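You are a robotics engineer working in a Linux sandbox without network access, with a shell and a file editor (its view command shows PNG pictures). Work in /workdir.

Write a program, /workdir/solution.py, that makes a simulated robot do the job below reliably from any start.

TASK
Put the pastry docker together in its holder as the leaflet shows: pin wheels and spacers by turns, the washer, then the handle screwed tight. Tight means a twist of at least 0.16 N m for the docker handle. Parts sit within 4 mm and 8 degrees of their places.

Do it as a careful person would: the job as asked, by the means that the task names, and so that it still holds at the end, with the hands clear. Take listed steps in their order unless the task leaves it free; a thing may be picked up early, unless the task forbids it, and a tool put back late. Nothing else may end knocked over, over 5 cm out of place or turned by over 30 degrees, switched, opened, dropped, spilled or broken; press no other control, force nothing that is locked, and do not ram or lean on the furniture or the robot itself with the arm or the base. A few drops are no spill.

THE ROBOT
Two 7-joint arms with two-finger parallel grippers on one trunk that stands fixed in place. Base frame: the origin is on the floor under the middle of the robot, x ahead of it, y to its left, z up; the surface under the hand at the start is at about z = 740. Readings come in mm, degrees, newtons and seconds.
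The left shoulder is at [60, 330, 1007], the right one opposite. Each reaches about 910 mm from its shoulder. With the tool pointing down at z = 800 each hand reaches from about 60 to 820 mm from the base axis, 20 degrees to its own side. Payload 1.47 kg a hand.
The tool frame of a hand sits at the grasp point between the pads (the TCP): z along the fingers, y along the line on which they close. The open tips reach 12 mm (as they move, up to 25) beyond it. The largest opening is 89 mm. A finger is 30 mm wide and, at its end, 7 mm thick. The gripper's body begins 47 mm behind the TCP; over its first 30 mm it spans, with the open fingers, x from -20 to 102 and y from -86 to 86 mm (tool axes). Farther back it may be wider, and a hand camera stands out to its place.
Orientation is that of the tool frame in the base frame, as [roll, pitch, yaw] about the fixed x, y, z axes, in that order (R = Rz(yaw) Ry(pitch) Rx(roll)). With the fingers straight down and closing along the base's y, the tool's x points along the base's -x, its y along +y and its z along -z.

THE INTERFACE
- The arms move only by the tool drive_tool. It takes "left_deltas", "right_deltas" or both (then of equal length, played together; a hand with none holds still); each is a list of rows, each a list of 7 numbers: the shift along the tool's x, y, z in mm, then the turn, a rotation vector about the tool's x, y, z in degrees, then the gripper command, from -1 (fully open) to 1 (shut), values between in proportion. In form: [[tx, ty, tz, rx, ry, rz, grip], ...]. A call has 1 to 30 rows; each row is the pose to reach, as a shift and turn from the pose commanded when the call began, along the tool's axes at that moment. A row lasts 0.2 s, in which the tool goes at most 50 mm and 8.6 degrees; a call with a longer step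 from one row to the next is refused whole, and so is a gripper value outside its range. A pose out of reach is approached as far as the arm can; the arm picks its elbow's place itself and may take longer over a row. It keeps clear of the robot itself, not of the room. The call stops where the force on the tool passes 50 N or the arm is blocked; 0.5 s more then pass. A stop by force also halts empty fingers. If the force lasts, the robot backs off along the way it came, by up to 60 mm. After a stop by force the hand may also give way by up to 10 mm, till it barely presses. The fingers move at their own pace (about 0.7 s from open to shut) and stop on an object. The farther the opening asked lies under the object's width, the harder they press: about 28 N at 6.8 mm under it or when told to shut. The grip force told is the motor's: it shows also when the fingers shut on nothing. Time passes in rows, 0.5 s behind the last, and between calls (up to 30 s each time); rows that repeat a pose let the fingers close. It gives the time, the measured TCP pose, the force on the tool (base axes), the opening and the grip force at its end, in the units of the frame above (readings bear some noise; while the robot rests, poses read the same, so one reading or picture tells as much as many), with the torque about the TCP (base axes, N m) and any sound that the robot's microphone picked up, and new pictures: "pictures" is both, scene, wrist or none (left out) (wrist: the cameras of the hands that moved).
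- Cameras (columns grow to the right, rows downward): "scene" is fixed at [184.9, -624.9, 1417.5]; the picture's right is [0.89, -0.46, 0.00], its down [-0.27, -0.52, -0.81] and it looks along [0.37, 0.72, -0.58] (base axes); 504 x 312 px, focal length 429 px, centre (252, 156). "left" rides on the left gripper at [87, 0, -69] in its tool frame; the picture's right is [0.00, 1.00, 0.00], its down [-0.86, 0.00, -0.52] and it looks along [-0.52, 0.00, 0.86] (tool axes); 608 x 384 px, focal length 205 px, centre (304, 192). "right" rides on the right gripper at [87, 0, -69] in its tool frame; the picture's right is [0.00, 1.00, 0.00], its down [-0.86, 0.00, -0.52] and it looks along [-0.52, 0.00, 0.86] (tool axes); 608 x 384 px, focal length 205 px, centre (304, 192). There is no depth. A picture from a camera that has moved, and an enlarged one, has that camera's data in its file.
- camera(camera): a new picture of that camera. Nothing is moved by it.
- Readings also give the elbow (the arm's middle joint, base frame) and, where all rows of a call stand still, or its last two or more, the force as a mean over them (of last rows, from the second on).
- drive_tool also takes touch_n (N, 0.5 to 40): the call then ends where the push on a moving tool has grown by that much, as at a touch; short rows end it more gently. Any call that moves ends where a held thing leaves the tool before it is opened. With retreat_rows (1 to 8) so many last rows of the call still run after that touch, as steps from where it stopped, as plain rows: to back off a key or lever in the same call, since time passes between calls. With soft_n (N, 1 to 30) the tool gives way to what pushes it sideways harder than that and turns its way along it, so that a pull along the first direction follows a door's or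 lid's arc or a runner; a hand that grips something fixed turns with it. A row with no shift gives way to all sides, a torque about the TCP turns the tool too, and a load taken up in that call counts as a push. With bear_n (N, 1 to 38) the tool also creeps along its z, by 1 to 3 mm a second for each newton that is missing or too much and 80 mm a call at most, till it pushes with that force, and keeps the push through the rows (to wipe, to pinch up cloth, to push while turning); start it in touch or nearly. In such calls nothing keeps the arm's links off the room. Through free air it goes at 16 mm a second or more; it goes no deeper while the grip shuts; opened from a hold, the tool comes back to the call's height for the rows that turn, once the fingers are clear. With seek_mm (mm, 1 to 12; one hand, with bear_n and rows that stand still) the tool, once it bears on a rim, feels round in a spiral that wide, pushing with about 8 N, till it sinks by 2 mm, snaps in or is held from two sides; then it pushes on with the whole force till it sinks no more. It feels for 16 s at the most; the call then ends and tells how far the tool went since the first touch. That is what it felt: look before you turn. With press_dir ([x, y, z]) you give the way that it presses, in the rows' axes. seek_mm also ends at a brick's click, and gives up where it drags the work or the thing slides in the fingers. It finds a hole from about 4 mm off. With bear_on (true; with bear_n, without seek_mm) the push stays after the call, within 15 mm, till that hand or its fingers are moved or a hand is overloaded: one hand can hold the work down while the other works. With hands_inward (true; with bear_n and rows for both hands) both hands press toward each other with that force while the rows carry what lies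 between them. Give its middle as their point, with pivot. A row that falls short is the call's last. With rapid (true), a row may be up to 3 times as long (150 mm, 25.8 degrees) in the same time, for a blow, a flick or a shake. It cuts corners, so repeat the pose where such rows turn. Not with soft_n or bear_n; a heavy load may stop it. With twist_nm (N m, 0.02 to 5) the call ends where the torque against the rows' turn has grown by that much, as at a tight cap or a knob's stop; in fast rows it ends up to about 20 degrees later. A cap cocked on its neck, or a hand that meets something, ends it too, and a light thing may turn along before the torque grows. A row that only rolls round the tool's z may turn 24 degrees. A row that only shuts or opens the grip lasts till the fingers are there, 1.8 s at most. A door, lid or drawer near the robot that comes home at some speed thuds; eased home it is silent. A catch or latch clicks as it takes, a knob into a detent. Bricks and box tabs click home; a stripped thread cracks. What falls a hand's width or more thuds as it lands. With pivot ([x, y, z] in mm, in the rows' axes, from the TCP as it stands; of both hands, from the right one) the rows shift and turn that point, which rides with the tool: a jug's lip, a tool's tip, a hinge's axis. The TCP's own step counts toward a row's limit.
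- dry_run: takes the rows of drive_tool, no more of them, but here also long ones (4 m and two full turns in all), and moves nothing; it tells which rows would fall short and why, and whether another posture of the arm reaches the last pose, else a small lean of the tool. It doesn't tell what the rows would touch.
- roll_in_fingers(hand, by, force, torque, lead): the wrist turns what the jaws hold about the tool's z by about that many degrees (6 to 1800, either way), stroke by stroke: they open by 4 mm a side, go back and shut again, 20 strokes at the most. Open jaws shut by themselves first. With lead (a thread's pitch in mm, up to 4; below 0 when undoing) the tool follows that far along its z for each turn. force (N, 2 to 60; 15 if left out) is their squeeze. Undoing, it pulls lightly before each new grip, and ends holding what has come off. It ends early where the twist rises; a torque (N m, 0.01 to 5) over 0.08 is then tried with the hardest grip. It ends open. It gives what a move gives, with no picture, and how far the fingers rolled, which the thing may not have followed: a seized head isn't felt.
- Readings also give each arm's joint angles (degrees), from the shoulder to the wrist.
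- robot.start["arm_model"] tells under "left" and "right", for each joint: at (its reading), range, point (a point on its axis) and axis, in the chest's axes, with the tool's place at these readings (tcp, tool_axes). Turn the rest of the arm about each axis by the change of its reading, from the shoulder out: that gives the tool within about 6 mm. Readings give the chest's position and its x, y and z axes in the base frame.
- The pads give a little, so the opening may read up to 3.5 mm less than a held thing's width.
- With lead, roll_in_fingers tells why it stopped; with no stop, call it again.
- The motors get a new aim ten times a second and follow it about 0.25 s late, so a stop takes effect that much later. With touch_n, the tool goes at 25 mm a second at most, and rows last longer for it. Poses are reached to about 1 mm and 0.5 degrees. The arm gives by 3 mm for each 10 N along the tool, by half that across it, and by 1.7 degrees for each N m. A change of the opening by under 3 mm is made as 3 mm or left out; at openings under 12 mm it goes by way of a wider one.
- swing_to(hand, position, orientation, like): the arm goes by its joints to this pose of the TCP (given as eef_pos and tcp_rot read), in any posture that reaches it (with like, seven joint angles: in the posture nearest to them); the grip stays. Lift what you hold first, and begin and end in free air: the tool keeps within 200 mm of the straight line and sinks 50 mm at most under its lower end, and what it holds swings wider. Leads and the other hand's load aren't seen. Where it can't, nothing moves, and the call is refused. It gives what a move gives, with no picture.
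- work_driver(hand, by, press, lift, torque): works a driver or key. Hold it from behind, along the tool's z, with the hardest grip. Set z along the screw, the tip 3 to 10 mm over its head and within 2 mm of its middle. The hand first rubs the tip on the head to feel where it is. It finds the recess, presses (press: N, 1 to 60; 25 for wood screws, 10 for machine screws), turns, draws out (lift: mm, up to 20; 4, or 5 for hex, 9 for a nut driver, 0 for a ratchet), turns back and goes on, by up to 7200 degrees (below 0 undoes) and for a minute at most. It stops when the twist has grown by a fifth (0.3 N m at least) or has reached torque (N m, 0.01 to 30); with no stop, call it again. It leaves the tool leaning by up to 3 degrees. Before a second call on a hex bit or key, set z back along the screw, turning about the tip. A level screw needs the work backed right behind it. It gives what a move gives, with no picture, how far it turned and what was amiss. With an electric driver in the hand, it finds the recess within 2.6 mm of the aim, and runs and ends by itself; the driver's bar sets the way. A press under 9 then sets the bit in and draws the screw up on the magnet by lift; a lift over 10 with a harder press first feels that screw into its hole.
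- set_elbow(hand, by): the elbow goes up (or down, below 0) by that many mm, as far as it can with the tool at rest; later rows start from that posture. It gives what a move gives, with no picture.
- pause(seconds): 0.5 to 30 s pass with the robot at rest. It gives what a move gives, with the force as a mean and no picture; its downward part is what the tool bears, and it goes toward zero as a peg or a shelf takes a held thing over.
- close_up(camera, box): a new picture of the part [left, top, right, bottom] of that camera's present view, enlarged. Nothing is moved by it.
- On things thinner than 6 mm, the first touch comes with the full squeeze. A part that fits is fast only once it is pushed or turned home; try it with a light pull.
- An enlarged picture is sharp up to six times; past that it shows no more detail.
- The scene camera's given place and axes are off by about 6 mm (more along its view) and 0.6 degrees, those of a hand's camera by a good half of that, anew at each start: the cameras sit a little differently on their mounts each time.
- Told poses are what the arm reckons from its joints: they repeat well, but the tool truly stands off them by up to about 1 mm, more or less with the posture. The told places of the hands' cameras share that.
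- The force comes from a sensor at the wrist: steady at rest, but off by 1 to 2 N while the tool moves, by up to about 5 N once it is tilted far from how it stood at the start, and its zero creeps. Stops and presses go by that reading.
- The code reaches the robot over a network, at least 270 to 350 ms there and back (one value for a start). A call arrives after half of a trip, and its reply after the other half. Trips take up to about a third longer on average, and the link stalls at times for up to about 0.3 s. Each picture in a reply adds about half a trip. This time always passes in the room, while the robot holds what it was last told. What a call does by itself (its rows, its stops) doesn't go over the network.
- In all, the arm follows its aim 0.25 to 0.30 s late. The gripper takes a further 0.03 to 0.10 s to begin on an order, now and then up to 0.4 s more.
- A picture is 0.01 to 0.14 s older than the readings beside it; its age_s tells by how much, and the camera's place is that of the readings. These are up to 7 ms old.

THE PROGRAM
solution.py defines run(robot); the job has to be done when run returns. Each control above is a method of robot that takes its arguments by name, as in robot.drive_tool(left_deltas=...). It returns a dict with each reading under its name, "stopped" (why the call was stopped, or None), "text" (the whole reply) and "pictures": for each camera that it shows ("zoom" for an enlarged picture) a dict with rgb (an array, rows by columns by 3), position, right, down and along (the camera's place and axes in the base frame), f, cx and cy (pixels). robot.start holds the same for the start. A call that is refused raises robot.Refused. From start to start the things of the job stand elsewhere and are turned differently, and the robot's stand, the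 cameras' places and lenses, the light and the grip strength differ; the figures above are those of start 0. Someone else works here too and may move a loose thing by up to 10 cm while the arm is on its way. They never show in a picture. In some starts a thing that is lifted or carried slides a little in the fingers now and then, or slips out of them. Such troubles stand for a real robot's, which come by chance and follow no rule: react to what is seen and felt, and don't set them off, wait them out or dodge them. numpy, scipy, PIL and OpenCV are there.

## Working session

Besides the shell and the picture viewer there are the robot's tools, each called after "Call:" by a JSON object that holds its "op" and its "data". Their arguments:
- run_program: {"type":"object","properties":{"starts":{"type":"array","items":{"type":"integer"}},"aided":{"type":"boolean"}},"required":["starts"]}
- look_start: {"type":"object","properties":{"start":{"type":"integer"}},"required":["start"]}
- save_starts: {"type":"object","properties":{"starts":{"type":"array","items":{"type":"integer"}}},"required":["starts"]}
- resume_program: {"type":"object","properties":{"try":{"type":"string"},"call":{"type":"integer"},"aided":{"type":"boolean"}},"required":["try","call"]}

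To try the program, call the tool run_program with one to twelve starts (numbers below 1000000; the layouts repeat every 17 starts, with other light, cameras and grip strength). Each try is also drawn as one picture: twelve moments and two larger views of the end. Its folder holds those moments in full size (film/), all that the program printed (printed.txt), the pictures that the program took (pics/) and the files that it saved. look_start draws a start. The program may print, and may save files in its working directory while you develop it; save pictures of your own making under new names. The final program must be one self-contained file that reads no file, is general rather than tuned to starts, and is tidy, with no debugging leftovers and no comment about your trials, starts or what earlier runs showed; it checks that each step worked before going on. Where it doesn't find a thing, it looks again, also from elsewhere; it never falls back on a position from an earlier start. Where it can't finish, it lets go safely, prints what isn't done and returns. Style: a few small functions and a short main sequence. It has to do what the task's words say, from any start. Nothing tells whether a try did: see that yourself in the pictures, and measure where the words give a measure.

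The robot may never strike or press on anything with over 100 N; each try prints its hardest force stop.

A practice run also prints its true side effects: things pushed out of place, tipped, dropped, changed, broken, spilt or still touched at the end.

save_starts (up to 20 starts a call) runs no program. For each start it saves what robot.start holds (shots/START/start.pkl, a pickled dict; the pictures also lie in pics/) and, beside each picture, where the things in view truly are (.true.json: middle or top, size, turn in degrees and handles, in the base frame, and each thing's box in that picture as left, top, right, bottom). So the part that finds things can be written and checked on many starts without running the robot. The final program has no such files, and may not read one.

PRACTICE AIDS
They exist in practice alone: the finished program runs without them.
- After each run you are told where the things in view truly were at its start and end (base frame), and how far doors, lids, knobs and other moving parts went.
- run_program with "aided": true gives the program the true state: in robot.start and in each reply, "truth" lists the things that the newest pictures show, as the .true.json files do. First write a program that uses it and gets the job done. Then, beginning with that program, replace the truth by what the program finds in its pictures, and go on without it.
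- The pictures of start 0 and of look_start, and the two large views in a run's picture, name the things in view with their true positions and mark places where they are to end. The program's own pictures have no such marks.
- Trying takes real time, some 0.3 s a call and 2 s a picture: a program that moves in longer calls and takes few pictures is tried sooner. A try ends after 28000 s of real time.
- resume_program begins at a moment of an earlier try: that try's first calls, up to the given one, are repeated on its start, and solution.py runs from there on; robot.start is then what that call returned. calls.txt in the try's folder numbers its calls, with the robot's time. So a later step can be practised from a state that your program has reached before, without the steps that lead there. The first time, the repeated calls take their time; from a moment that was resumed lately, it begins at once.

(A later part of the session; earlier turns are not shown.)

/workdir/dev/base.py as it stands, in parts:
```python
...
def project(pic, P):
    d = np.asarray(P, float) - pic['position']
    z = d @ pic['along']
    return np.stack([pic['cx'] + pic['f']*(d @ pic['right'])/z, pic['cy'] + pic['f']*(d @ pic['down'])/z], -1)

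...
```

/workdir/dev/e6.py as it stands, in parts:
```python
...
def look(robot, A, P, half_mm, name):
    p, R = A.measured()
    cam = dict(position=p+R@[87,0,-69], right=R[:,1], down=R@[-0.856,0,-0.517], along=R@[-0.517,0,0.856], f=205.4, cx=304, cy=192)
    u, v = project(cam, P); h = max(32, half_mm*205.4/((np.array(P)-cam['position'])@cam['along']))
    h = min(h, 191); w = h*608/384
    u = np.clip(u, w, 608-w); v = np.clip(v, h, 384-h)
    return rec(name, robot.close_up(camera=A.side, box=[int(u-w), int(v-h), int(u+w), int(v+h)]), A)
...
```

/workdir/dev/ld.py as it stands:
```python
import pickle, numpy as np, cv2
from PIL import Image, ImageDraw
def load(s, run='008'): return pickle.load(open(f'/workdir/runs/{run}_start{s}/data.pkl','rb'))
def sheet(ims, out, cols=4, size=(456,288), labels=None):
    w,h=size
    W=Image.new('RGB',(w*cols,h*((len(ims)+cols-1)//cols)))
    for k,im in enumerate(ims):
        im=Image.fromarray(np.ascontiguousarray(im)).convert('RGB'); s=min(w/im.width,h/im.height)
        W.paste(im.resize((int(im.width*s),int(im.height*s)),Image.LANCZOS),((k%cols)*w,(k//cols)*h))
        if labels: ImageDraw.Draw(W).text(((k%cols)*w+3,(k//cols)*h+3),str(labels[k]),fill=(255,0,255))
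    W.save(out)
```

View /workdir/v/m.png

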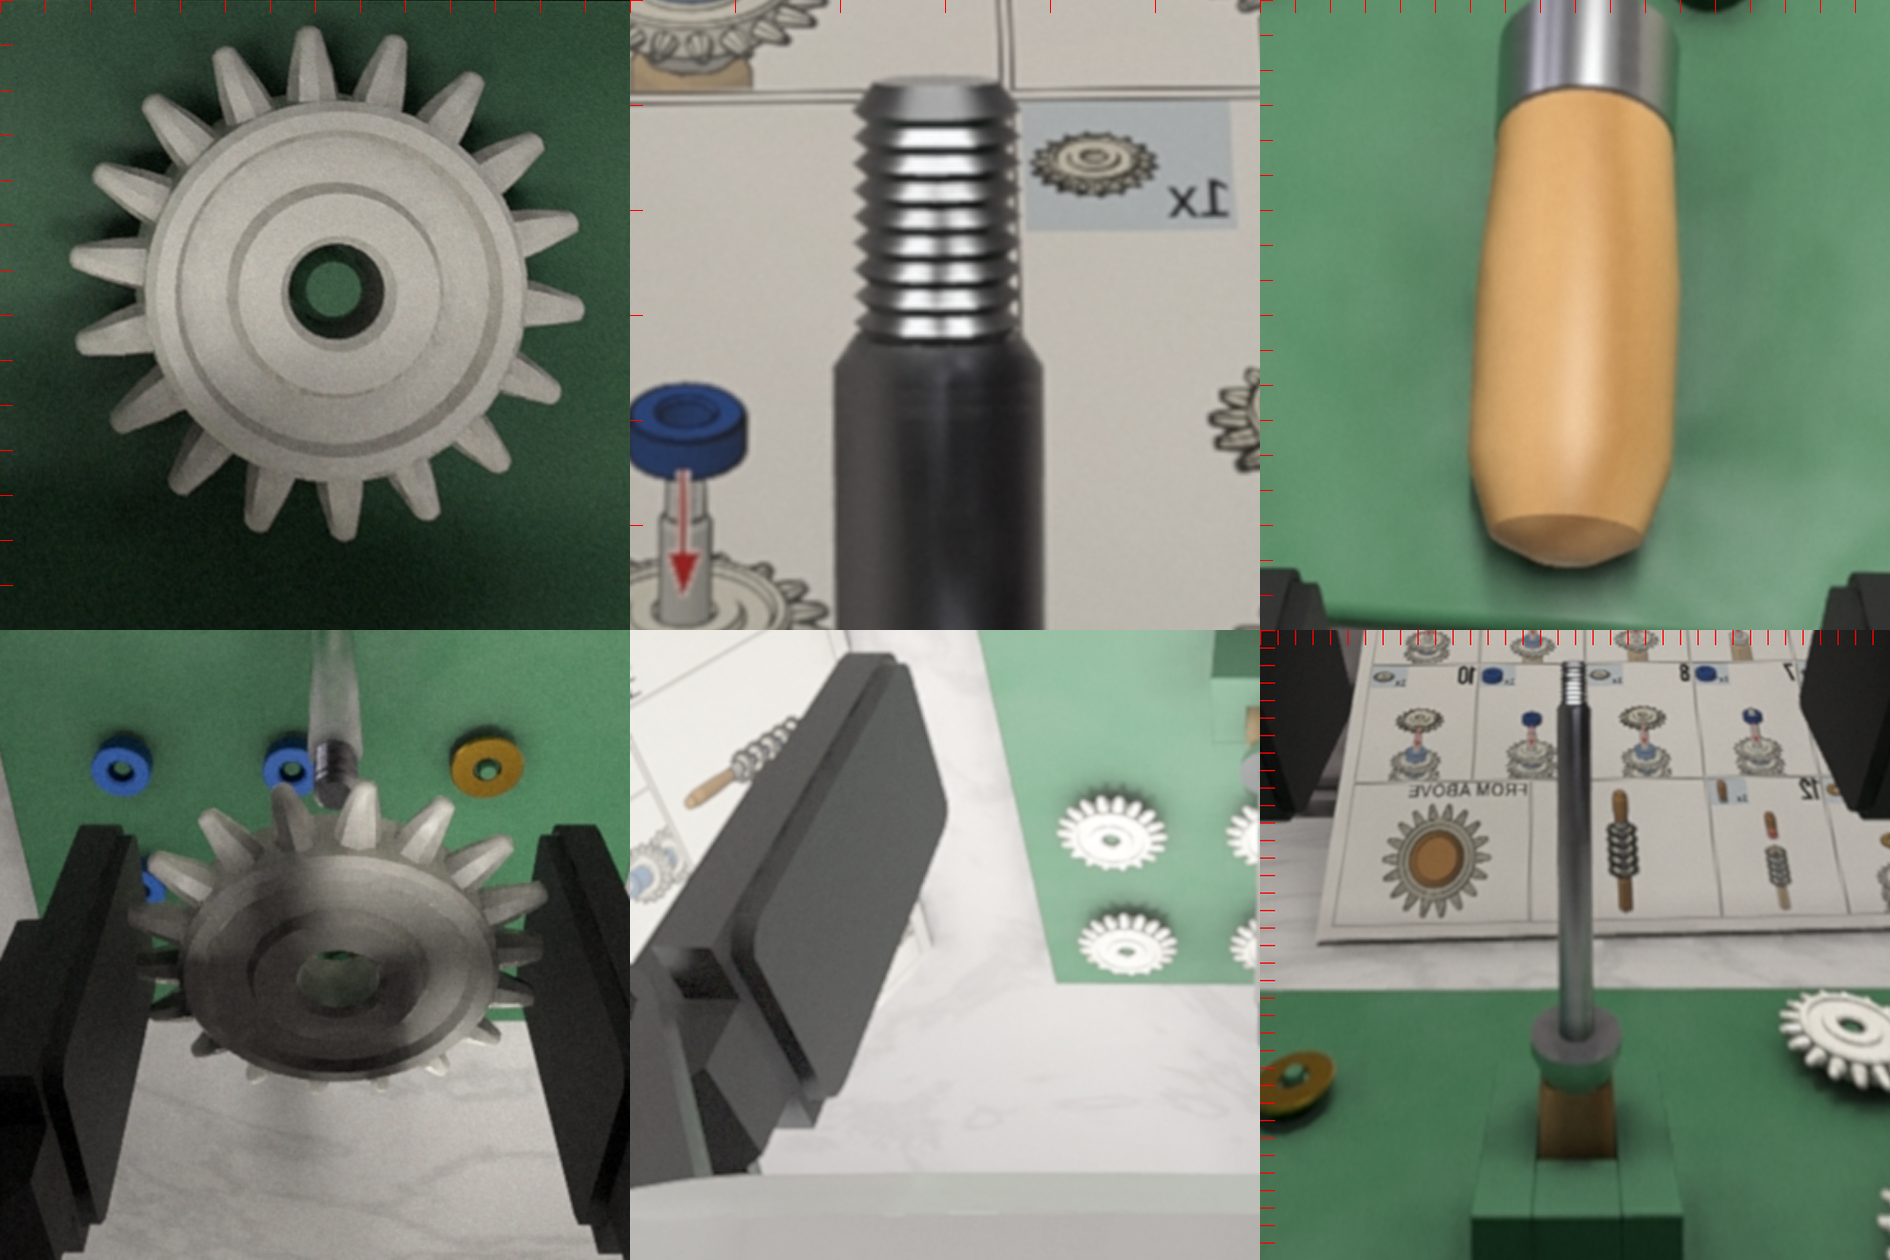

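```bash
cd /workdir && cat > dev/vis.py <<'EOF'
import numpy as np, cv2
from scipy.spatial.transform import Rotation as Rot
from collections import namedtuple

Shape = namedtuple('Shape', 'profile rims bore pins')
WHEEL = Shape([(20, -5), (21, -4), (21, 4), (20, 5)], [(5.5, 4), (6.5, 5), (11, 5), (17.5, 5)], 5.5, 18)
SPACER = Shape([(11.4, -5), (12, -4.4), (12, 4.4), (11.4, 5)], [(5.5, 4), (6.5, 5), (5.5, -4)], 5.5, 0)
WASHER = Shape([(15, -1), (15, 1)], [(5.7, 1)], 5.5, 0)
HANDLE = Shape([(12, -36.5), (12, -22.5), (14.5, 0), (14.5, 22), (11, 33), (4, 36.5)], [], 0, 0)
AXLE = Shape([(13, -8), (13, 0), (5, 0), (5, 91.5), (3.9, 93), (3.9, 104), (3, 105)], [], 0, 0)

def unit(v):
    v = np.asarray(v, float)
    return v / np.maximum(np.linalg.norm(v, axis=-1, keepdims=True), 1e-9)

class View:
    def __init__(self, pic, shift=0.0):
        self.rgb = pic['rgb']
        self.eye = np.asarray(pic['position'], float) + shift
        self.axes = np.array([pic['right'], pic['down'], pic['along']], float)
        self.f = pic['f']
        self.middle = np.array([pic['cx'], pic['cy']]) - 0.5
        self.fields = {}

    def pixel(self, points):
        d = (points - self.eye) @ self.axes.T
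        return d[..., :2] / np.maximum(d[..., 2:], 1.0) * self.f + self.middle

    def scale(self, point):
        return self.f / max((point - self.eye) @ self.axes[2], 1.0)

    def edges(self, blur):
        if 0 not in self.fields:
            light = cv2.GaussianBlur(np.log(self.rgb.astype(np.float32) + 20), (0, 0), 1.3)
            slope = cv2.Sobel(light, -1, 1, 0, scale=0.125) + 1j * cv2.Sobel(light, -1, 0, 1, scale=0.125)
            twice = (slope ** 2).sum(2)
            size = np.sqrt(np.abs(twice)).astype(np.float32)
            across = np.exp(0.5j * np.angle(twice))
            rows, cols = np.indices(size.shape)
            ridge = np.ones(size.shape, bool)
            for s in (-1, 1):
                ridge &= size >= cv2.remap(size, np.float32(cols + s * across.real), np.float32(rows + s * across.imag), cv2.INTER_LINEAR)
            floor = 0.012 + 2 * np.median(size)
            line = -across ** 2 * ridge * size ** 2 / (size ** 2 + floor ** 2)
            self.fields[0] = np.float32(np.dstack([line.real, line.imag]))
        level = max(1, round(2 * np.log2(max(blur, 1.0))) + 1)
        if level not in self.fields:
            sigma = 2 ** ((level - 1) / 2)
            field = cv2.GaussianBlur(self.fields[0], (0, 0), sigma) * (sigma * 2.5)
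            self.fields[level] = np.float32(field / np.maximum(np.linalg.norm(field, axis=2, keepdims=True), 1))
        return self.fields[level]

    def support(self, strokes, blur):
        ends = np.float32(self.pixel(strokes))
        middle, (dx, dy) = (ends[..., 0, :] + ends[..., 1, :]) / 2, np.moveaxis(ends[..., 1, :] - ends[..., 0, :], -1, 0)
        seen = cv2.remap(self.edges(blur), middle, None, cv2.INTER_LINEAR)
        return (seen[..., 0] * (dx * dx - dy * dy) + seen[..., 1] * 2 * dx * dy) / (dx * dx + dy * dy + 1e-9)

def chop(points, step):
    out = []
    for a, b in zip(points[:-1], points[1:]):
        t = np.linspace(a, b, max(1, round(np.linalg.norm(np.subtract(b, a)) / step)) + 1)
        out.append(np.stack([t[:-1], t[1:]], 1))
    return np.concatenate(out)

def outline(shape, eye, step=2.5):
    profile = np.array(shape.profile, float)
    polar = lambda r, a, h: np.stack(np.broadcast_arrays(r * np.cos(a), r * np.sin(a), h), -1)
    far, side = np.hypot(*eye[:2]), np.arctan2(eye[1], eye[0])
    strokes = []
    for r, h in shape.profile + shape.rims:
        ring = polar(r, np.linspace(0, 2 * np.pi, max(16, int(2 * np.pi * r / step))), h)
        strokes.append(np.stack([ring[:-1], ring[1:]], 1))
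    for (r0, h0), (r1, h1) in zip(profile[:-1], profile[1:]):
        if h1 > h0:
            graze = (r0 + (eye[2] - h0) * (r1 - r0) / (h1 - h0)) / max(far, 1e-6)
            if abs(graze) < 1:
                for a in (side - np.arccos(graze), side + np.arccos(graze)):
                    strokes.append(chop([polar(r0, a, h0), polar(r1, a, h1)], step / 2))
    for k in range(shape.pins):
        out = polar(1.0, 2 * np.pi * k / shape.pins, 0.0)
        wide = unit(np.cross(out, eye - 25 * out))
        strokes.append(chop([22 * out - 2.7 * wide, 28.6 * out - 1.3 * wide, 28.6 * out + 1.3 * wide, 22 * out + 2.7 * wide], step))
    strokes = np.concatenate(strokes)
    start = strokes.mean(1)
    path = start + np.geomspace(0.5, 80, 24)[:, None, None] * unit(eye - start)
    r, h = np.hypot(path[..., 0], path[..., 1]), path[..., 2]
    inside = (r < np.interp(h, profile[:, 1], profile[:, 0], left=0, right=0) - 0.15) & (r > shape.bore + 0.15 * (shape.bore > 0) - 1e-6)
    return strokes[~inside.any(0)]

def fit(model, views, centre, turn, spread, lean, rounds=10, seed=0, n0=2500, n=400):
    rng = np.random.default_rng(seed)
    cov = np.zeros((6, 6))
    spread = np.asarray(spread, float)
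    cov[:3, :3] = spread.T @ spread
    cov[3:, 3:] = np.diag(np.radians(lean) ** 2)
    centre = np.asarray(centre, float)
    for k in range(rounds):
        count = n0 if k < 2 else n
        tries = rng.multivariate_normal(np.zeros(6), cov, count, check_valid='ignore'); tries[0] = 0
        turns = turn @ Rot.from_rotvec(tries[:, 3:]).as_matrix()
        score = 0
        for view in views:
            strokes = model(turn.T @ (view.eye - centre))
            placed = (strokes.reshape(-1, 3) @ turns.transpose(0, 2, 1) + (centre + tries[:, :3])[:, None]).reshape(count, -1, 2, 3)
            score = score + view.support(placed, view.scale(centre) * max(1.3 * 0.78 ** k, 0.25)).mean(1) / len(views)
        order = np.argsort(-score)
        best = tries[order[:25]]
        weight = np.log(26) - np.log(np.arange(1, 26)); weight /= weight.sum()
        mean = weight @ best if k > 1 else best[0]
        cov = 0.25 * cov + 0.75 * (best - mean).T @ ((best - mean) * weight[:, None])
        centre, turn = centre + mean[:3], turn @ Rot.from_rotvec(mean[3:]).as_matrix()
    return centre, turn, float(score[order[0]])

def draw(view, strokes, col=(255,0,0), im=None, z=1):
    im = cv2.resize(view.rgb, None, fx=z, fy=z, interpolation=cv2.INTER_CUBIC) if im is None else im
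    for a, b in ((view.pixel(strokes)+.5)*z-.5)*16:
        cv2.line(im, tuple(int(x) for x in a), tuple(int(x) for x in a+(b-a)*.6), col, 1, cv2.LINE_AA, 4)
    return im
def placed(shape, view, c, R):
    return outline(shape, R.T @ (view.eye - c)) @ R.T + c
def rayspread(view, c, side, along):
    d = unit(c - view.eye); a = unit(np.cross(d, view.axes[0])); b = np.cross(d, a)
    return np.array([d*along, a*side, b*side])
EOF
cat > dev/t1.py <<'EOF'
import sys,time; sys.path.insert(0,'dev')
from ld import *; from vis import *
np.set_printoptions(precision=2,suppress=True)
ims=[];lab=[]
for s in [0,3,5,12]:
    D=load(s)
    w=[np.array(t['centre']) for t in D['right_survey']['truth'] if t['name']=='brass washer'][0]; ax=w+[-65,110,0]
    for n,sh,P,drop in (('wheel',WHEEL,ax+[-5,215,3],12.9),('spacer',SPACER,ax+[-85,-110,0],19),('washer',WASHER,w,18.7)):
        for k in ('_pre','_held'):
            d=D[n+k]; v=View(d['pic']); c0=P if k=='_pre' else d['tcp'][0]-[0,0,drop]
            t=time.time()
            c,R,q=fit(lambda e:outline(sh,e),[v],c0,np.eye(3),rayspread(v,c0,3,5),[5,5,8*(sh.pins>0)],rounds=14)
            print(s,n+k,d['tcp'][1].T@(c-c0),np.degrees(R[:2,2]),round(q,2),round(time.time()-t,2))
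            if s in (0,12): ims.append(draw(v,placed(sh,v,c,R))); lab.append(f'{s} {n}{k}')
sheet(ims,'v/m.png',3,(608,384),lab)
EOF
python3 dev/t1.py
```

```text
0 wheel_pre [ 2.57  2.33 -3.41] [-0.6 -0.1] 0.49 0.89
0 wheel_held [ 1.25  1.17 -1.71] [-0.46  0.15] 0.35 0.77
0 spacer_pre [ 1.65  0.67 -0.52] [ 0.67 -1.02] 0.75 0.32
0 spacer_held [1.03 1.07 1.65] [ 0.74 -0.52] 0.85 0.3
0 washer_pre [0.57 0.74 1.39] [0.04 1.96] 0.79 0.22
0 washer_held [-1.04  0.79  3.15] [ 0.6  -1.42] 0.78 0.23
3 wheel_pre [-3.13  0.34 -1.93] [0.01 0.54] 0.51 0.86
3 wheel_held [-3.37  0.05 -1.26] [-0.39  0.51] 0.32 0.73
3 spacer_pre [ 5.07 -0.55 -5.06] [ 0.11 -0.66] 0.8 0.3
3 spacer_held [ 4.42  0.2  -3.81] [-0.51 -0.48] 0.86 0.29
3 washer_pre [ 2.94 -0.47 -2.5 ] [-0.4  1.7] 0.81 0.23
3 washer_held [ 3.15 -0.63 -3.43] [-0.52 -1.34] 0.76 0.23
5 wheel_pre [-0.22 -0.43  2.32] [0.06 0.4 ] 0.5 0.85
5 wheel_held [-0.99 -0.31  4.03] [-0.85  0.32] 0.38 0.75
5 spacer_pre [-1.65  2.32 -5.18] [ 0.28 -0.6 ] 0.8 0.31
5 spacer_held [-2.86  2.8  -3.92] [ 0.29 -0.47] 0.86 0.29
5 washer_pre [-3.12  2.29 -3.18] [-0.85  2.31] 0.77 0.23
5 washer_held [-3.96  2.61 -2.53] [-0.83 -1.15] 0.75 0.23
12 wheel_pre [ 5.1  -1.15 -7.89] [-0.06  0.02] 0.47 0.81
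12 wheel_held [ 3.21 -1.76 -6.62] [0.43 0.21] 0.33 0.78
12 spacer_pre [ 0.71  1.97 -4.83] [ 0.46 -1.09] 0.74 0.33
12 spacer_held [-0.01  2.34 -3.55] [ 0.4 -1. ] 0.8 0.31
12 washer_pre [-0.32  2.07 -3.41] [1.09 1.82] 0.76 0.24
12 washer_held [-3.23  2.81 -0.98] [ 0.04 -1.65] 0.77 0.24
```

View /workdir/v/m.png

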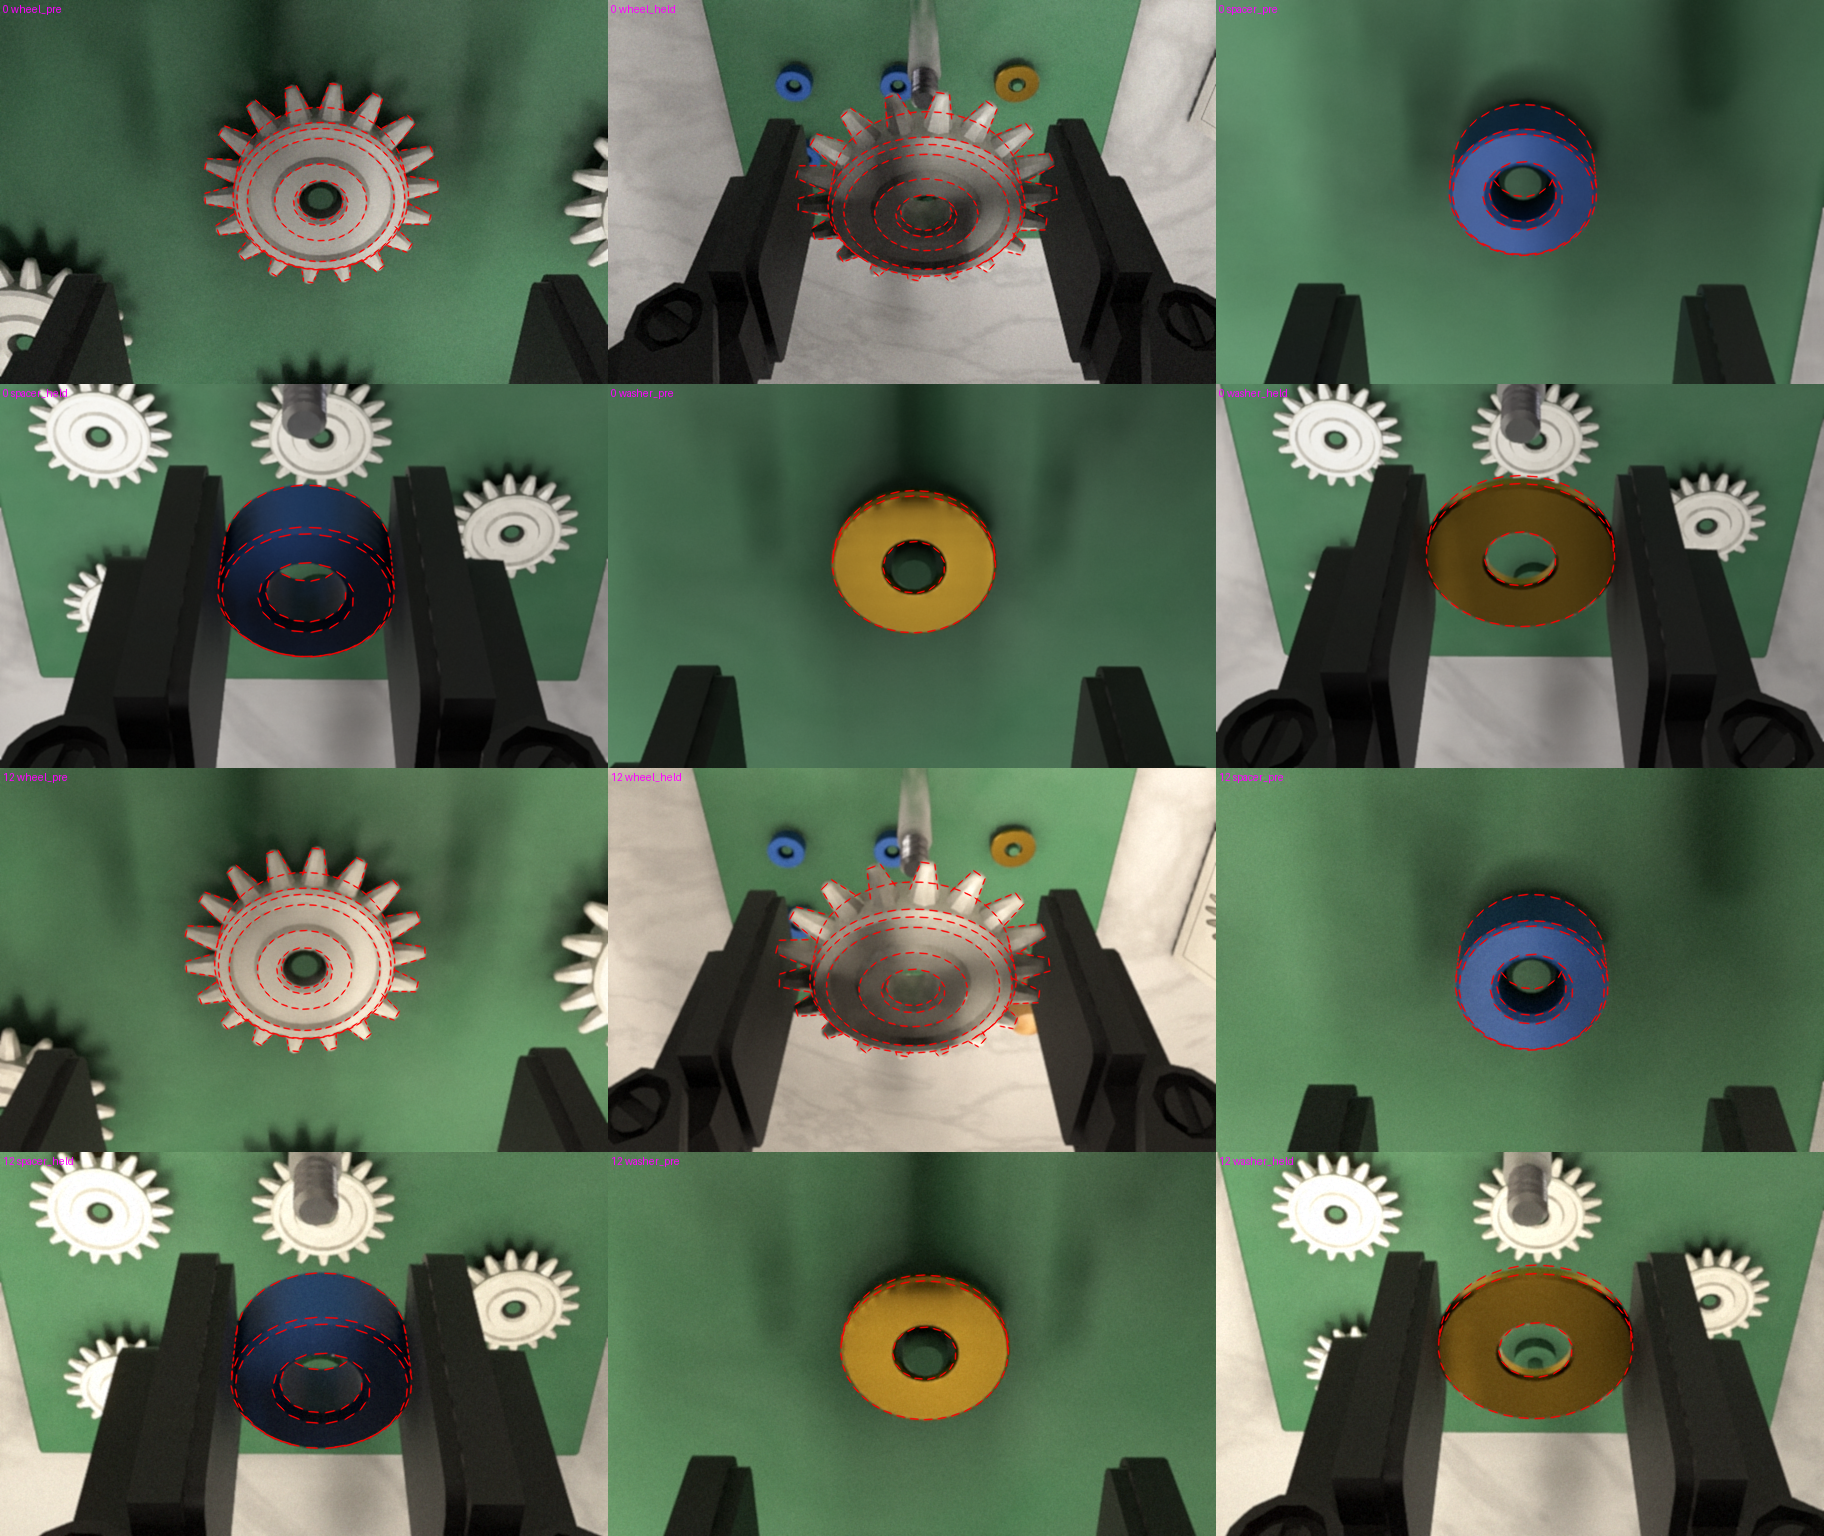

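```bash
cd /workdir && cat > dev/t2.py <<'EOF'
import sys,time; sys.path.insert(0,'dev')
from ld import *; from vis import *
from scipy.optimize import least_squares
np.set_printoptions(precision=2,suppress=True,linewidth=200)
SH={'pin wheel':WHEEL,'spacer':SPACER,'brass washer':WASHER}
OBS={}
for s in [0,2,3,5,6,9,12,15]:
    D=load(s)
    for side in ('left','right'):
        obs=[]
        for n,d in D.items():
            if d['side']!=side or not (n.endswith(('survey','axle_far','pre'))): continue
            v=View(d['pic'])
            for t in d['truth']:
                if t['name'] not in SH or t['centre'][2]>800: continue
                P=np.array(t['centre'],float); uv=v.pixel(P); m=v.scale(P)*t['size'][0]/2
                if uv[0]<m or uv[0]>608-m or uv[1]<m or uv[1]>384-m or m<7: continue
                sh=SH[t['name']]
                c,R,q=fit(lambda e:outline(sh,e),[v],P,np.eye(3),rayspread(v,P,3,4),[.5,.5,8*(sh.pins>0)],rounds=12,n0=1000,n=200)
                if q>(.3 if sh.pins else .45): obs.append((n,P,c,v.eye,d['tcp'][1],q,t['name']))
        OBS[s,side]=obs
pickle.dump(OBS,open('v/obs.pkl','wb'))
EOF
time python3 dev/t2.py
cat > dev/t3.py <<'EOF'
import sys,time; sys.path.insert(0,'dev')
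from ld import *; from vis import *
from scipy.optimize import least_squares
np.set_printoptions(precision=2,suppress=True,linewidth=200)
OBS=pickle.load(open('v/obs.pkl','rb'))
AX=np.array([[0,1,0],[-.856,0,-.517],[-.517,0,.856]])
CAL={}
for key,obs in OBS.items():
    Pt=np.array([R.T@(P-e) for n,P,c,e,R,q,nm in obs]); Ct=np.array([R.T@(c-e) for n,P,c,e,R,q,nm in obs])
    def res(x,full):
        a=Rot.from_rotvec(np.radians(x[3:6])).inv().apply(Pt-x[:3])@AX.T; b=Ct@AX.T
        u=a[:,:2]/a[:,2:]
        if full: u=u*(1+x[6]/100+x[7]/100*(u**2).sum(1,keepdims=True))
        return ((u-b[:,:2]/b[:,2:])*b[:,2:]).ravel()
    r0=least_squares(res,np.zeros(6),args=(0,),loss='soft_l1',f_scale=.3); r1=least_squares(res,np.zeros(8),args=(1,),loss='soft_l1',f_scale=.3)
    x=r0.x; CAL[key]=x
    dep={n[:6]:round(float(np.linalg.norm(C)-np.linalg.norm(P-x[:3])),1) for (n,*_),P,C in zip(obs,Pt,Ct) if n.endswith('pre')}
    print(key,len(obs),x,'rms %.2f'%np.sqrt(np.mean(r0.fun**2)),'| f,k',r1.x[6:],'rms %.2f'%np.sqrt(np.mean(r1.fun**2)),dep)
pickle.dump(CAL,open('v/cal.pkl','wb'))
EOF
python3 dev/t3.py
```

```text
(0, 'left') 5 [-0.76 -1.56  2.23  0.3  -0.33  0.06] rms 0.05 | f,k [0.09 0.41] rms 0.05 {'wheel_': -1.8}
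(0, 'right') 10 [-1.45  0.59 -0.57  0.54  0.17 -0.02] rms 0.29 | f,k [-0.84  0.71] rms 0.28 {'spacer': -1.0, 'washer': 1.4}
(2, 'left') 7 [ 1.9   0.54  1.05 -0.08  0.37  0.08] rms 0.09 | f,k [ 0.58 -0.96] rms 0.09 {'wheel_': -1.6}
(2, 'right') 10 [ 2.97 -1.5  -3.49 -0.02 -0.02 -0.16] rms 0.24 | f,k [-0.65 -0.28] rms 0.23 {'spacer': -1.9, 'washer': 0.5}
(3, 'left') 7 [ 3.43 -0.47 -0.2  -0.06  0.33  0.02] rms 0.12 | f,k [ 0.21 -0.76] rms 0.12 {'wheel_': -2.2}
(3, 'right') 10 [-4.36 -0.03  4.38 -0.19  0.12 -0.06] rms 0.35 | f,k [-2.02  1.05] rms 0.32 {'spacer': -0.9, 'washer': 4.5}
(5, 'left') 6 [ 0.95  0.14 -3.89 -0.27  0.03  0.18] rms 0.10 | f,k [ 1.84 -0.78] rms 0.09 {'wheel_': -2.5}
(5, 'right') 10 [ 2.44 -2.51  4.37 -0.05 -0.01 -0.04] rms 0.31 | f,k [ 2.15 -2.23] rms 0.32 {'spacer': -1.1, 'washer': 1.8}
(6, 'left') 5 [ 0.15  1.39 -4.01 -0.21  0.29 -0.16] rms 0.12 | f,k [ 2.48 -1.71] rms 0.12 {'wheel_': -0.8}
(6, 'right') 10 [-0.67  1.11  2.25 -0.03  0.11 -0.15] rms 0.29 | f,k [-0.46  0.07] rms 0.29 {'spacer': -1.1, 'washer': 2.0}
(9, 'left') 6 [-6.15 -3.78  3.84  0.06 -0.26 -0.08] rms 0.13 | f,k [-0.59  0.56] rms 0.13 {'wheel_': -0.8}
(9, 'right') 10 [ 2.06  0.97  3.11  0.6   0.04 -0.29] rms 0.23 | f,k [-0.56 -0.36] rms 0.22 {'spacer': -1.8, 'washer': -0.8}
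(12, 'left') 5 [-3.52  0.82  5.69 -0.19 -0.06  0.05] rms 0.07 | f,k [ 0.19 -0.44] rms 0.06 {'wheel_': -2.8}
(12, 'right') 10 [-0.82 -1.49  2.41  0.32  0.57 -0.15] rms 0.34 | f,k [-0.4  -0.43] rms 0.33 {'spacer': -2.0, 'washer': 1.1}
(15, 'left') 6 [ 3.14 -0.51 -3.13 -0.02  0.    0.13] rms 0.12 | f,k [-3.63  2.72] rms 0.12 {'wheel_': -1.4}
(15, 'right') 10 [ 0.57 -1.56 -0.24  0.56  0.07 -0.18] rms 0.25 | f,k [-1.19  0.3 ] rms 0.24 {'spacer': -1.2, 'washer': 1.3}
real	0m51.313s
user	0m50.200s
sys	0m1.355s
```

```bash
cd /workdir && cat >> dev/ld.py <<'EOF'
from scipy.spatial.transform import Rotation as Rot
def true_pic(d, x):
    R=d['tcp'][1]; Q=R@Rot.from_rotvec(np.radians(x[3:6])).as_matrix()@R.T
    p=dict(d['pic']); p['position']=p['position']+R@x[:3]
    for k in ('right','down','along'): p[k]=Q@p[k]
    return p
def ortho(pic, c, e1, e2, half, ppm, gamma=1):
    from base import project
    s=(np.arange(2*half*ppm)+.5)/ppm-half
    P=np.array(c)+s[None,:,None]*np.array(e1)+s[:,None,None]*np.array(e2)
    uv=project(pic,P).astype(np.float32)-.5
    return (255*(cv2.remap(pic['rgb'],uv[...,0],uv[...,1],cv2.INTER_CUBIC)/255.)**gamma).astype(np.uint8)
def grid(im,ppm,step=5):
    im=im.copy()
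    for k in range(0,im.shape[0],ppm*step):
        im[k,::4]=(255,0,0); im[::4,k]=(255,0,0)
    return im
EOF
python3 - <<'EOF'
import sys; sys.path.insert(0,'dev')
from ld import *
CAL=pickle.load(open('v/cal.pkl','rb'))
A=[[],[],[]]
for (s,side),x in CAL.items():
    d=load(s)[side+'_fingers']; p=true_pic(d,x); T,R=d['tcp']; g=d['gap']/2
    for sg in (-1,1):
        A[0].append(ortho(p,T+R@[0,sg*g,-10],R[:,0],-R[:,2],30,10,.5))
        A[1].append(ortho(p,T+R@[15,sg*55,-10],sg*R[:,1],-R[:,2],30,10,.5))
sheet([grid(np.uint8(np.median(a,0)),10) for a in A[:2]],'v/m.png',2,(800,800))
EOF
```

```text
(no output)
```

View /workdir/v/m.png

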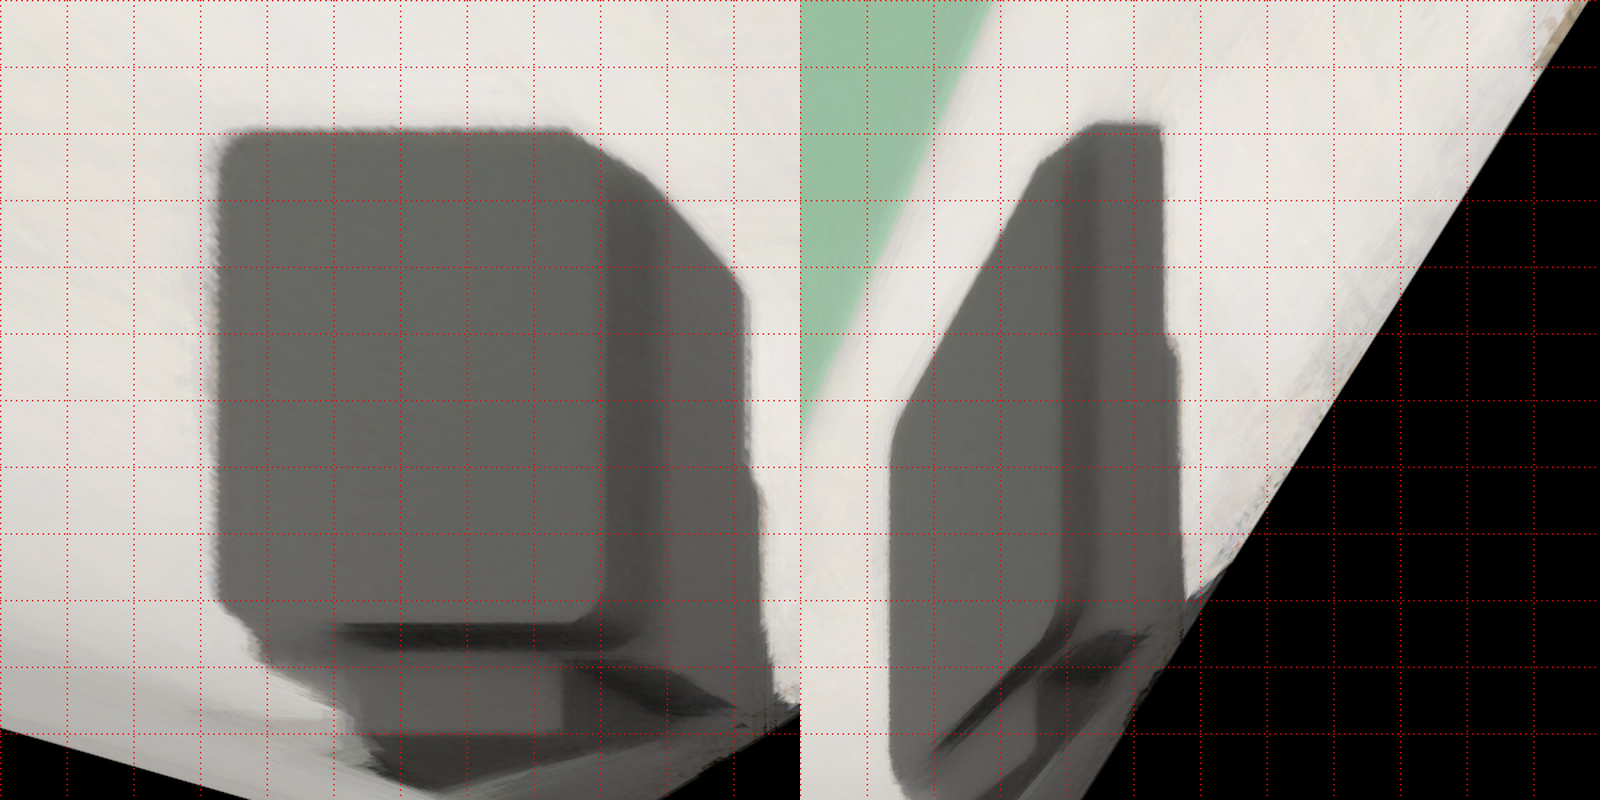

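```bash
cd /workdir && cat >> dev/vis.py <<'EOF'

def finger_outline(gap):
    lines = [[(12, 0, 10.4), (-12, 0, 10.4)], [(-13.8, 0, 8.5), (-13.8, 0, -24)], [(15, 3, 10.9), (15, 7.4, 10.9)],
             [(15, 7.75, 10.2), (15, 8.05, -4.5)], [(15, 9, -7), (15, 9.4, -20)]]
    one = np.concatenate([chop(line, 0.5 if k == 2 else 1.5) for k, line in enumerate(lines)]) + [0, gap / 2, 0]
    return np.concatenate([one, one * [1, -1, 1]])
EOF
cat > dev/t4.py <<'EOF'
import sys,time; sys.path.insert(0,'dev')
from ld import *; from vis import *
np.set_printoptions(precision=1,suppress=True,linewidth=200)
CAL=pickle.load(open('v/cal.pkl','rb')); SH={}
for (s,side),x in CAL.items():
    D=load(s); d=D[side+'_fingers']; v=View(d['pic']); T,R=d['tcp']
    st=finger_outline(d['gap'])
    c,_,q=fit(lambda e:st,[v],T,R,4*np.eye(3),[0,0,0],rounds=14,n0=5000)
    shift=R.T@(T-c); SH[s,side]=shift
    w=[np.array(t['centre']) for t in D['right_survey']['truth'] if t['name']=='brass washer'][0]; ax=w+[-65,110,0]
    out=''
    for n,sh,P,drop in (('wheel',WHEEL,ax+[-5,215,3],12.9),('spacer',SPACER,ax+[-85,-110,0],19),('washer',WASHER,w,18.7)):
        for k in ('_pre','_held'):
            if n+k not in D or D[n+k]['side']!=side: continue
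            d=D[n+k]; v=View(d['pic'],d['tcp'][1]@shift); c0=P if k=='_pre' else d['tcp'][0]-[0,0,drop]
            c,R,qq=fit(lambda e:outline(sh,e),[v],c0,np.eye(3),rayspread(v,c0,3,5),[5,5,8*(sh.pins>0)],rounds=14)
            out+=f" {n[:2]}{k[:2]}{d['tcp'][1].T@(c-c0)}"
    print(s,side[0],shift-x[:3],round(q,2),out)
pickle.dump(SH,open('v/shift.pkl','wb'))
EOF
python3 dev/t4.py
```

```text
0 l [-1.   0.2 -0.5] 0.78  wh_p[ 0.5  0.9 -1.1] wh_h[-0.5 -0.2  0. ]
0 r [ 0.2 -1.2  0.3] 0.71  sp_p[ 0.4  0.1 -0.8] sp_h[-0.2  0.5  1.4] wa_p[-0.7  0.1  1.2] wa_h[-2.3  0.2  2.9]
2 l [ 0.7 -0.5  1.5] 0.89  wh_p[ 0.6 -0.5 -0.2] wh_h[ 0.4 -0.3  0.3]
2 r [-0.3  0.4  0.5] 0.87  sp_p[ 0.9  0.  -0.9] sp_h[-0.3  0.3  0.1] wa_p[-0.4  0.   1.3] wa_h[-2.   0.   0.9]
3 l [1.  0.5 1.6] 0.88  wh_p[ 1.3  0.4 -0.5] wh_h[1.1 0.1 0.1]
3 r [0.  0.9 0.1] 0.69  sp_p[ 0.7  0.3 -0.6] sp_h[0.1 1.  0.6] wa_p[-1.4  0.4  2. ] wa_h[-1.1  0.2  1. ]
5 l [-0.2 -0.1 -0.4] 0.79  wh_p[ 0.5 -0.4 -1.9] wh_h[-0.3 -0.3 -0.2]
5 r [-0.   0.1 -0.1] 0.82  sp_p[ 0.7 -0.1 -0.9] sp_h[-0.5  0.3  0.3] wa_p[-0.7 -0.2  1.1] wa_h[-1.4  0.2  1.6]
6 l [-0.6  0.6 -0.1] 0.83  wh_p[-0.9 -0.1 -1.1] wh_h[-1.9 -0.7  0.1]
6 r [ 0.8 -1.  -0.3] 0.81  sp_p[ 1.1 -1.2 -1.2] sp_h[ 1.  -0.2  0.1] wa_p[ 0.1 -1.4  0.5] wa_h[-0.5 -0.6  2.5]
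9 l [ 0.3  0.6 -0.9] 0.78  wh_p[ 1.7  0.6 -1.8] wh_h[ 1.2  0.8 -0.8]
9 r [ 0.8 -0.2  0.6] 0.77  sp_p[ 1.8  0.9 -0.9] sp_h[1.1 0.3 0.2] wa_p[ 1.1  0.6 -0.6] wa_h[-0.7 -0.1  2. ]
12 l [0.7 0.7 0.1] 0.76  wh_p[ 1.9  0.4 -1.5] wh_h[ 0.7 -0.3 -1. ]
12 r [ 0.8 -1.2  1.4] 0.81  sp_p[ 0.7 -0.8 -1. ] sp_h[-0.1 -0.4  0.3] wa_p[-0.4 -0.7  0.4] wa_h[-3.3  0.1  2.8]
15 l [ 0.9 -0.3 -0.1] 0.9  wh_p[ 1.7 -0.2 -1.4] wh_h[ 0.6  0.  -0.1]
15 r [-0.8  0.3  0.5] 0.75  sp_p[-0.   1.7 -0.4] sp_h[-1.1 -0.1 -0.4] wa_p[-1.6  0.9  1. ]
```

```bash
cd /workdir && cat > dev/t5.py <<'EOF'
import sys,time; sys.path.insert(0,'dev')
from ld import *; from vis import *
np.set_printoptions(precision=1,suppress=True,linewidth=200)
CAL=pickle.load(open('v/cal.pkl','rb'))
def frame(t):
    az=np.radians(t['yaw']-90); tl=np.radians(t['tilt'])
    u=np.array([np.cos(az)*np.sin(tl),np.sin(az)*np.sin(tl),np.cos(tl)])
    return Rot.align_vectors([u],[[0,0,1]])[0].as_matrix()
sets=[]
for s in [0,2,3,5,6,9,12,15]:
    D=load(s); V=[View(true_pic(D[n],CAL[s,'right'])) for n in ('handle_a','handle_b')]
    t=[t for t in D['handle_a']['truth'] if t['name']=='docker handle'][0]
    sets.append([V,np.array(t['centre'],float),frame(t),np.array(t['centre'],float)])
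prof=np.array(HANDLE.profile,float)
def sc(prof,blur):
    sh=Shape([tuple(p) for p in prof],[],0,0)
    return np.mean([v.support(placed(sh,v,c,R)[None],v.scale(c)*blur).mean() for V,c,R,_ in sets for v in V])
for it,blur in enumerate((1,.6,.4,.3)):
    sh=Shape([tuple(p) for p in prof],[],0,0)
    for S in sets:
        S[1],S[2],q=fit(lambda e:outline(sh,e),S[0],S[1],S[2],np.eye(3)*1.5,[2,2,0],rounds=12,n0=800,n=200)
        if it==3: print(S[1]-S[3],S[2][:,2].round(2),q)
    for i in range(len(prof)):
        for j,ds in ((0,np.arange(-1,1.01,.2)),(1,np.arange(-2,2.1,.5))):
            if (i,j)==(0,1): continue
            best=[]
            for dd in ds:
                p=prof.copy(); p[i,j]+=dd; best.append(sc(p,blur))
            prof[i,j]+=ds[np.argmax(best)]
    print(prof.round(1).tolist(),sc(prof,.3))
sh=Shape([tuple(p) for p in prof],[],0,0)
ims=[draw(v,placed(sh,v,c,R)) for V,c,R,_ in sets[:7] for v in V][:14]
sheet([im[20:364,100:508] for im in ims],'v/m.png',5,(380,320))
EOF
time python3 dev/t5.py
```

```text
[[11.4, -36.5], [12.6, -22.5], [14.7, -1.5], [14.3, 20.5], [11.6, 33.5], [3.2, 36.5]] 0.25632185
[[11.4, -36.5], [13.0, -22.5], [14.7, -1.5], [14.1, 20.5], [11.8, 33.5], [2.8, 36.5]] 0.31422806
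[[11.4, -36.5], [13.0, -23.0], [14.7, -1.5], [13.9, 20.5], [11.8, 33.5], [2.6, 36.5]] 0.3296019
[-0.1 -0.4 -0.2] [0.9 0.5 0. ] 0.3898848593235016
[ 1.3 -0.5  0.4] [ 0.9  0.2 -0.2] 0.3072458803653717
[ 0.4  3.2 -1.9] [-0.1  1.   0. ] 0.30258452892303467
[ 1.4 -2.6 -0.9] [ 0.6 -0.8 -0. ] 0.33193153142929077
[ 4.8  1.9 -8.1] [ 1.  -0.2 -0.2] 0.26667243242263794
[ 0.3  1.3 -0.9] [-0.2  1.  -0.1] 0.2931823134422302
[-0.1  0.3  0.2] [-0. -0.  1.] 0.43985721468925476
[ 2.3 -2.6 -0.8] [ 0.6 -0.8 -0. ] 0.3210366368293762
[[11.4, -36.5], [13.0, -23.0], [14.7, -1.5], [13.5, 20.5], [12.0, 33.5], [2.4, 36.5]] 0.33471316
real	0m18.088s
user	0m17.928s
sys	0m0.480s
```

View /workdir/v/m.png

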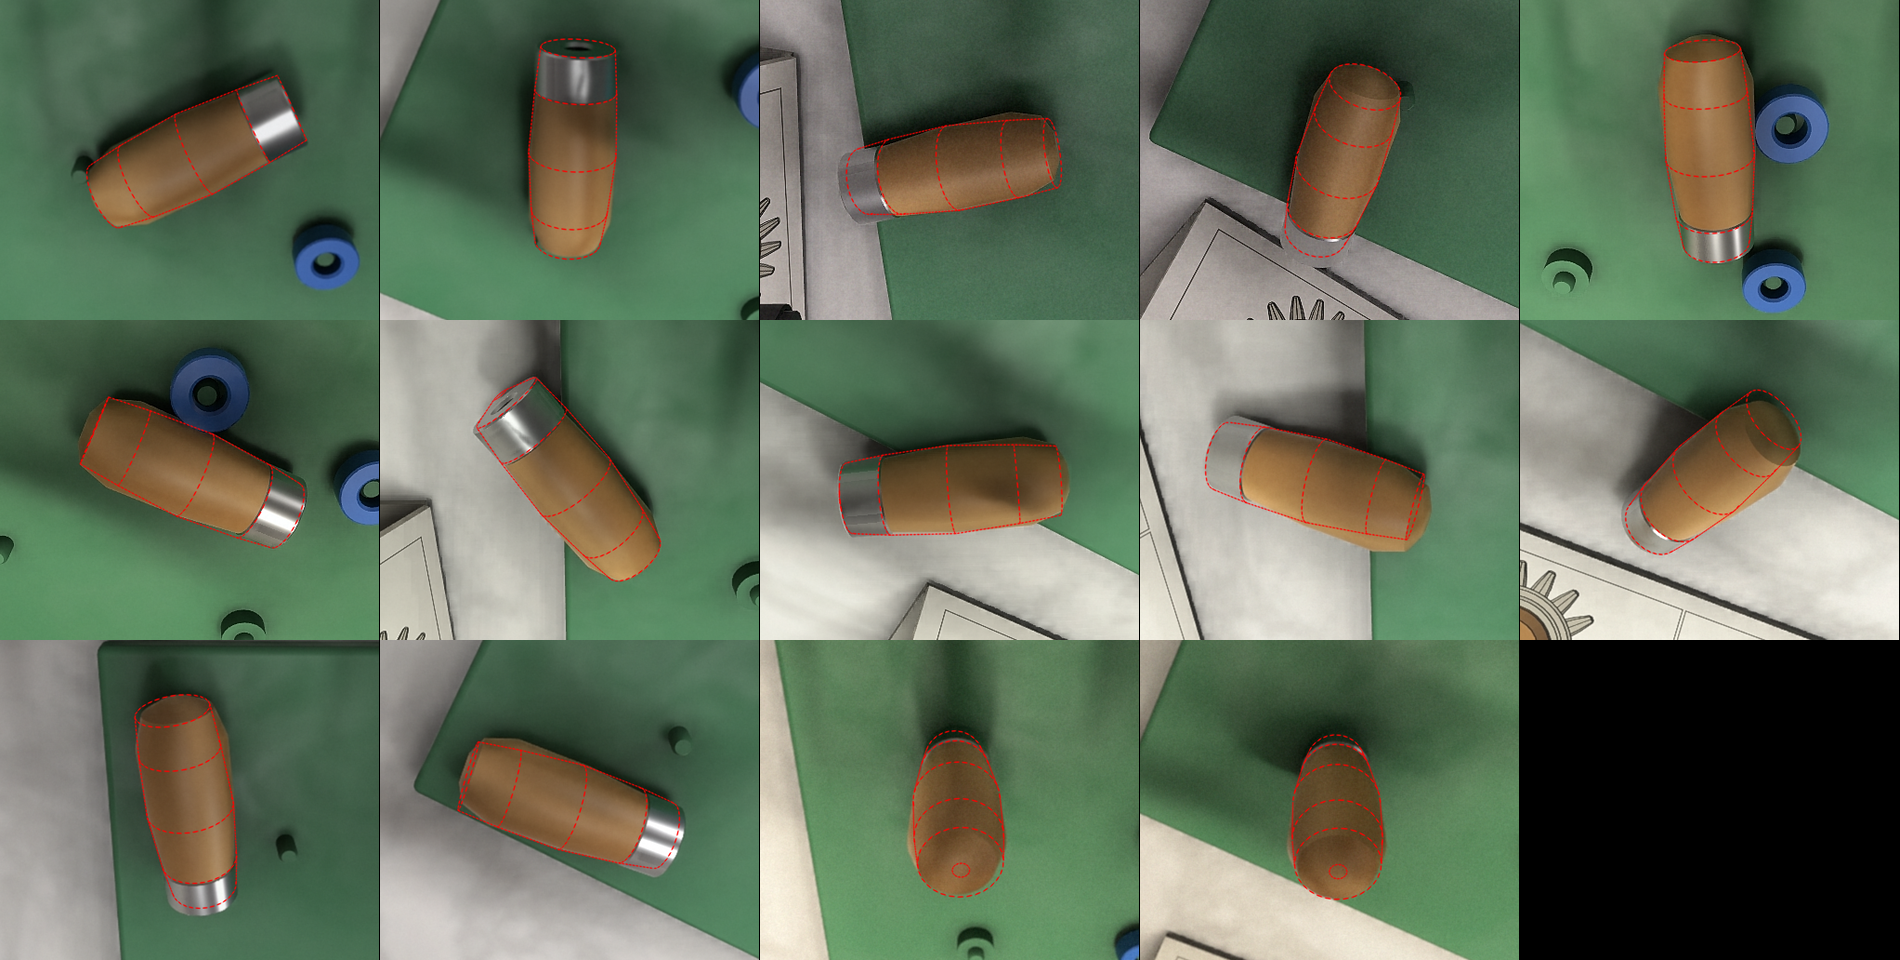

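```bash
cd /workdir && python3 - <<'EOF'
import sys; sys.path.insert(0,'dev')
from ld import *; from vis import *
CAL=pickle.load(open('v/cal.pkl','rb'))
def dd(n,r='006'):
    p=pickle.load(open(f'runs/{r}_start0/{n}.pkl','rb'))['pictures']['zoom']
    AX=np.array([[0,1,0],[-.856,0,-.517],[-.517,0,.856]])
    R=np.array([p['right'],p['down'],p['along']]).T@np.linalg.inv(AX.T)
    return dict(pic=p,tcp=(None,R))
ims=[]
p=true_pic(dd('h6'),CAL[0,'right']); ims.append(grid(ortho(p,[560.6,-256,791.5],[1,0,0],[0,0,-1],45,9,.7),9))
p=true_pic(dd('h3'),CAL[0,'right']); a=np.radians(-86); u=np.array([np.cos(a),np.sin(a),0.017])
ims.append(grid(ortho(p,[559.2,-255.2,768.4],np.cross(u,[0,0,1]),-u,45,9,.7),9))
sheet(ims,'v/m.png',2,(810,810))
EOF
```

```text
(no output)
```

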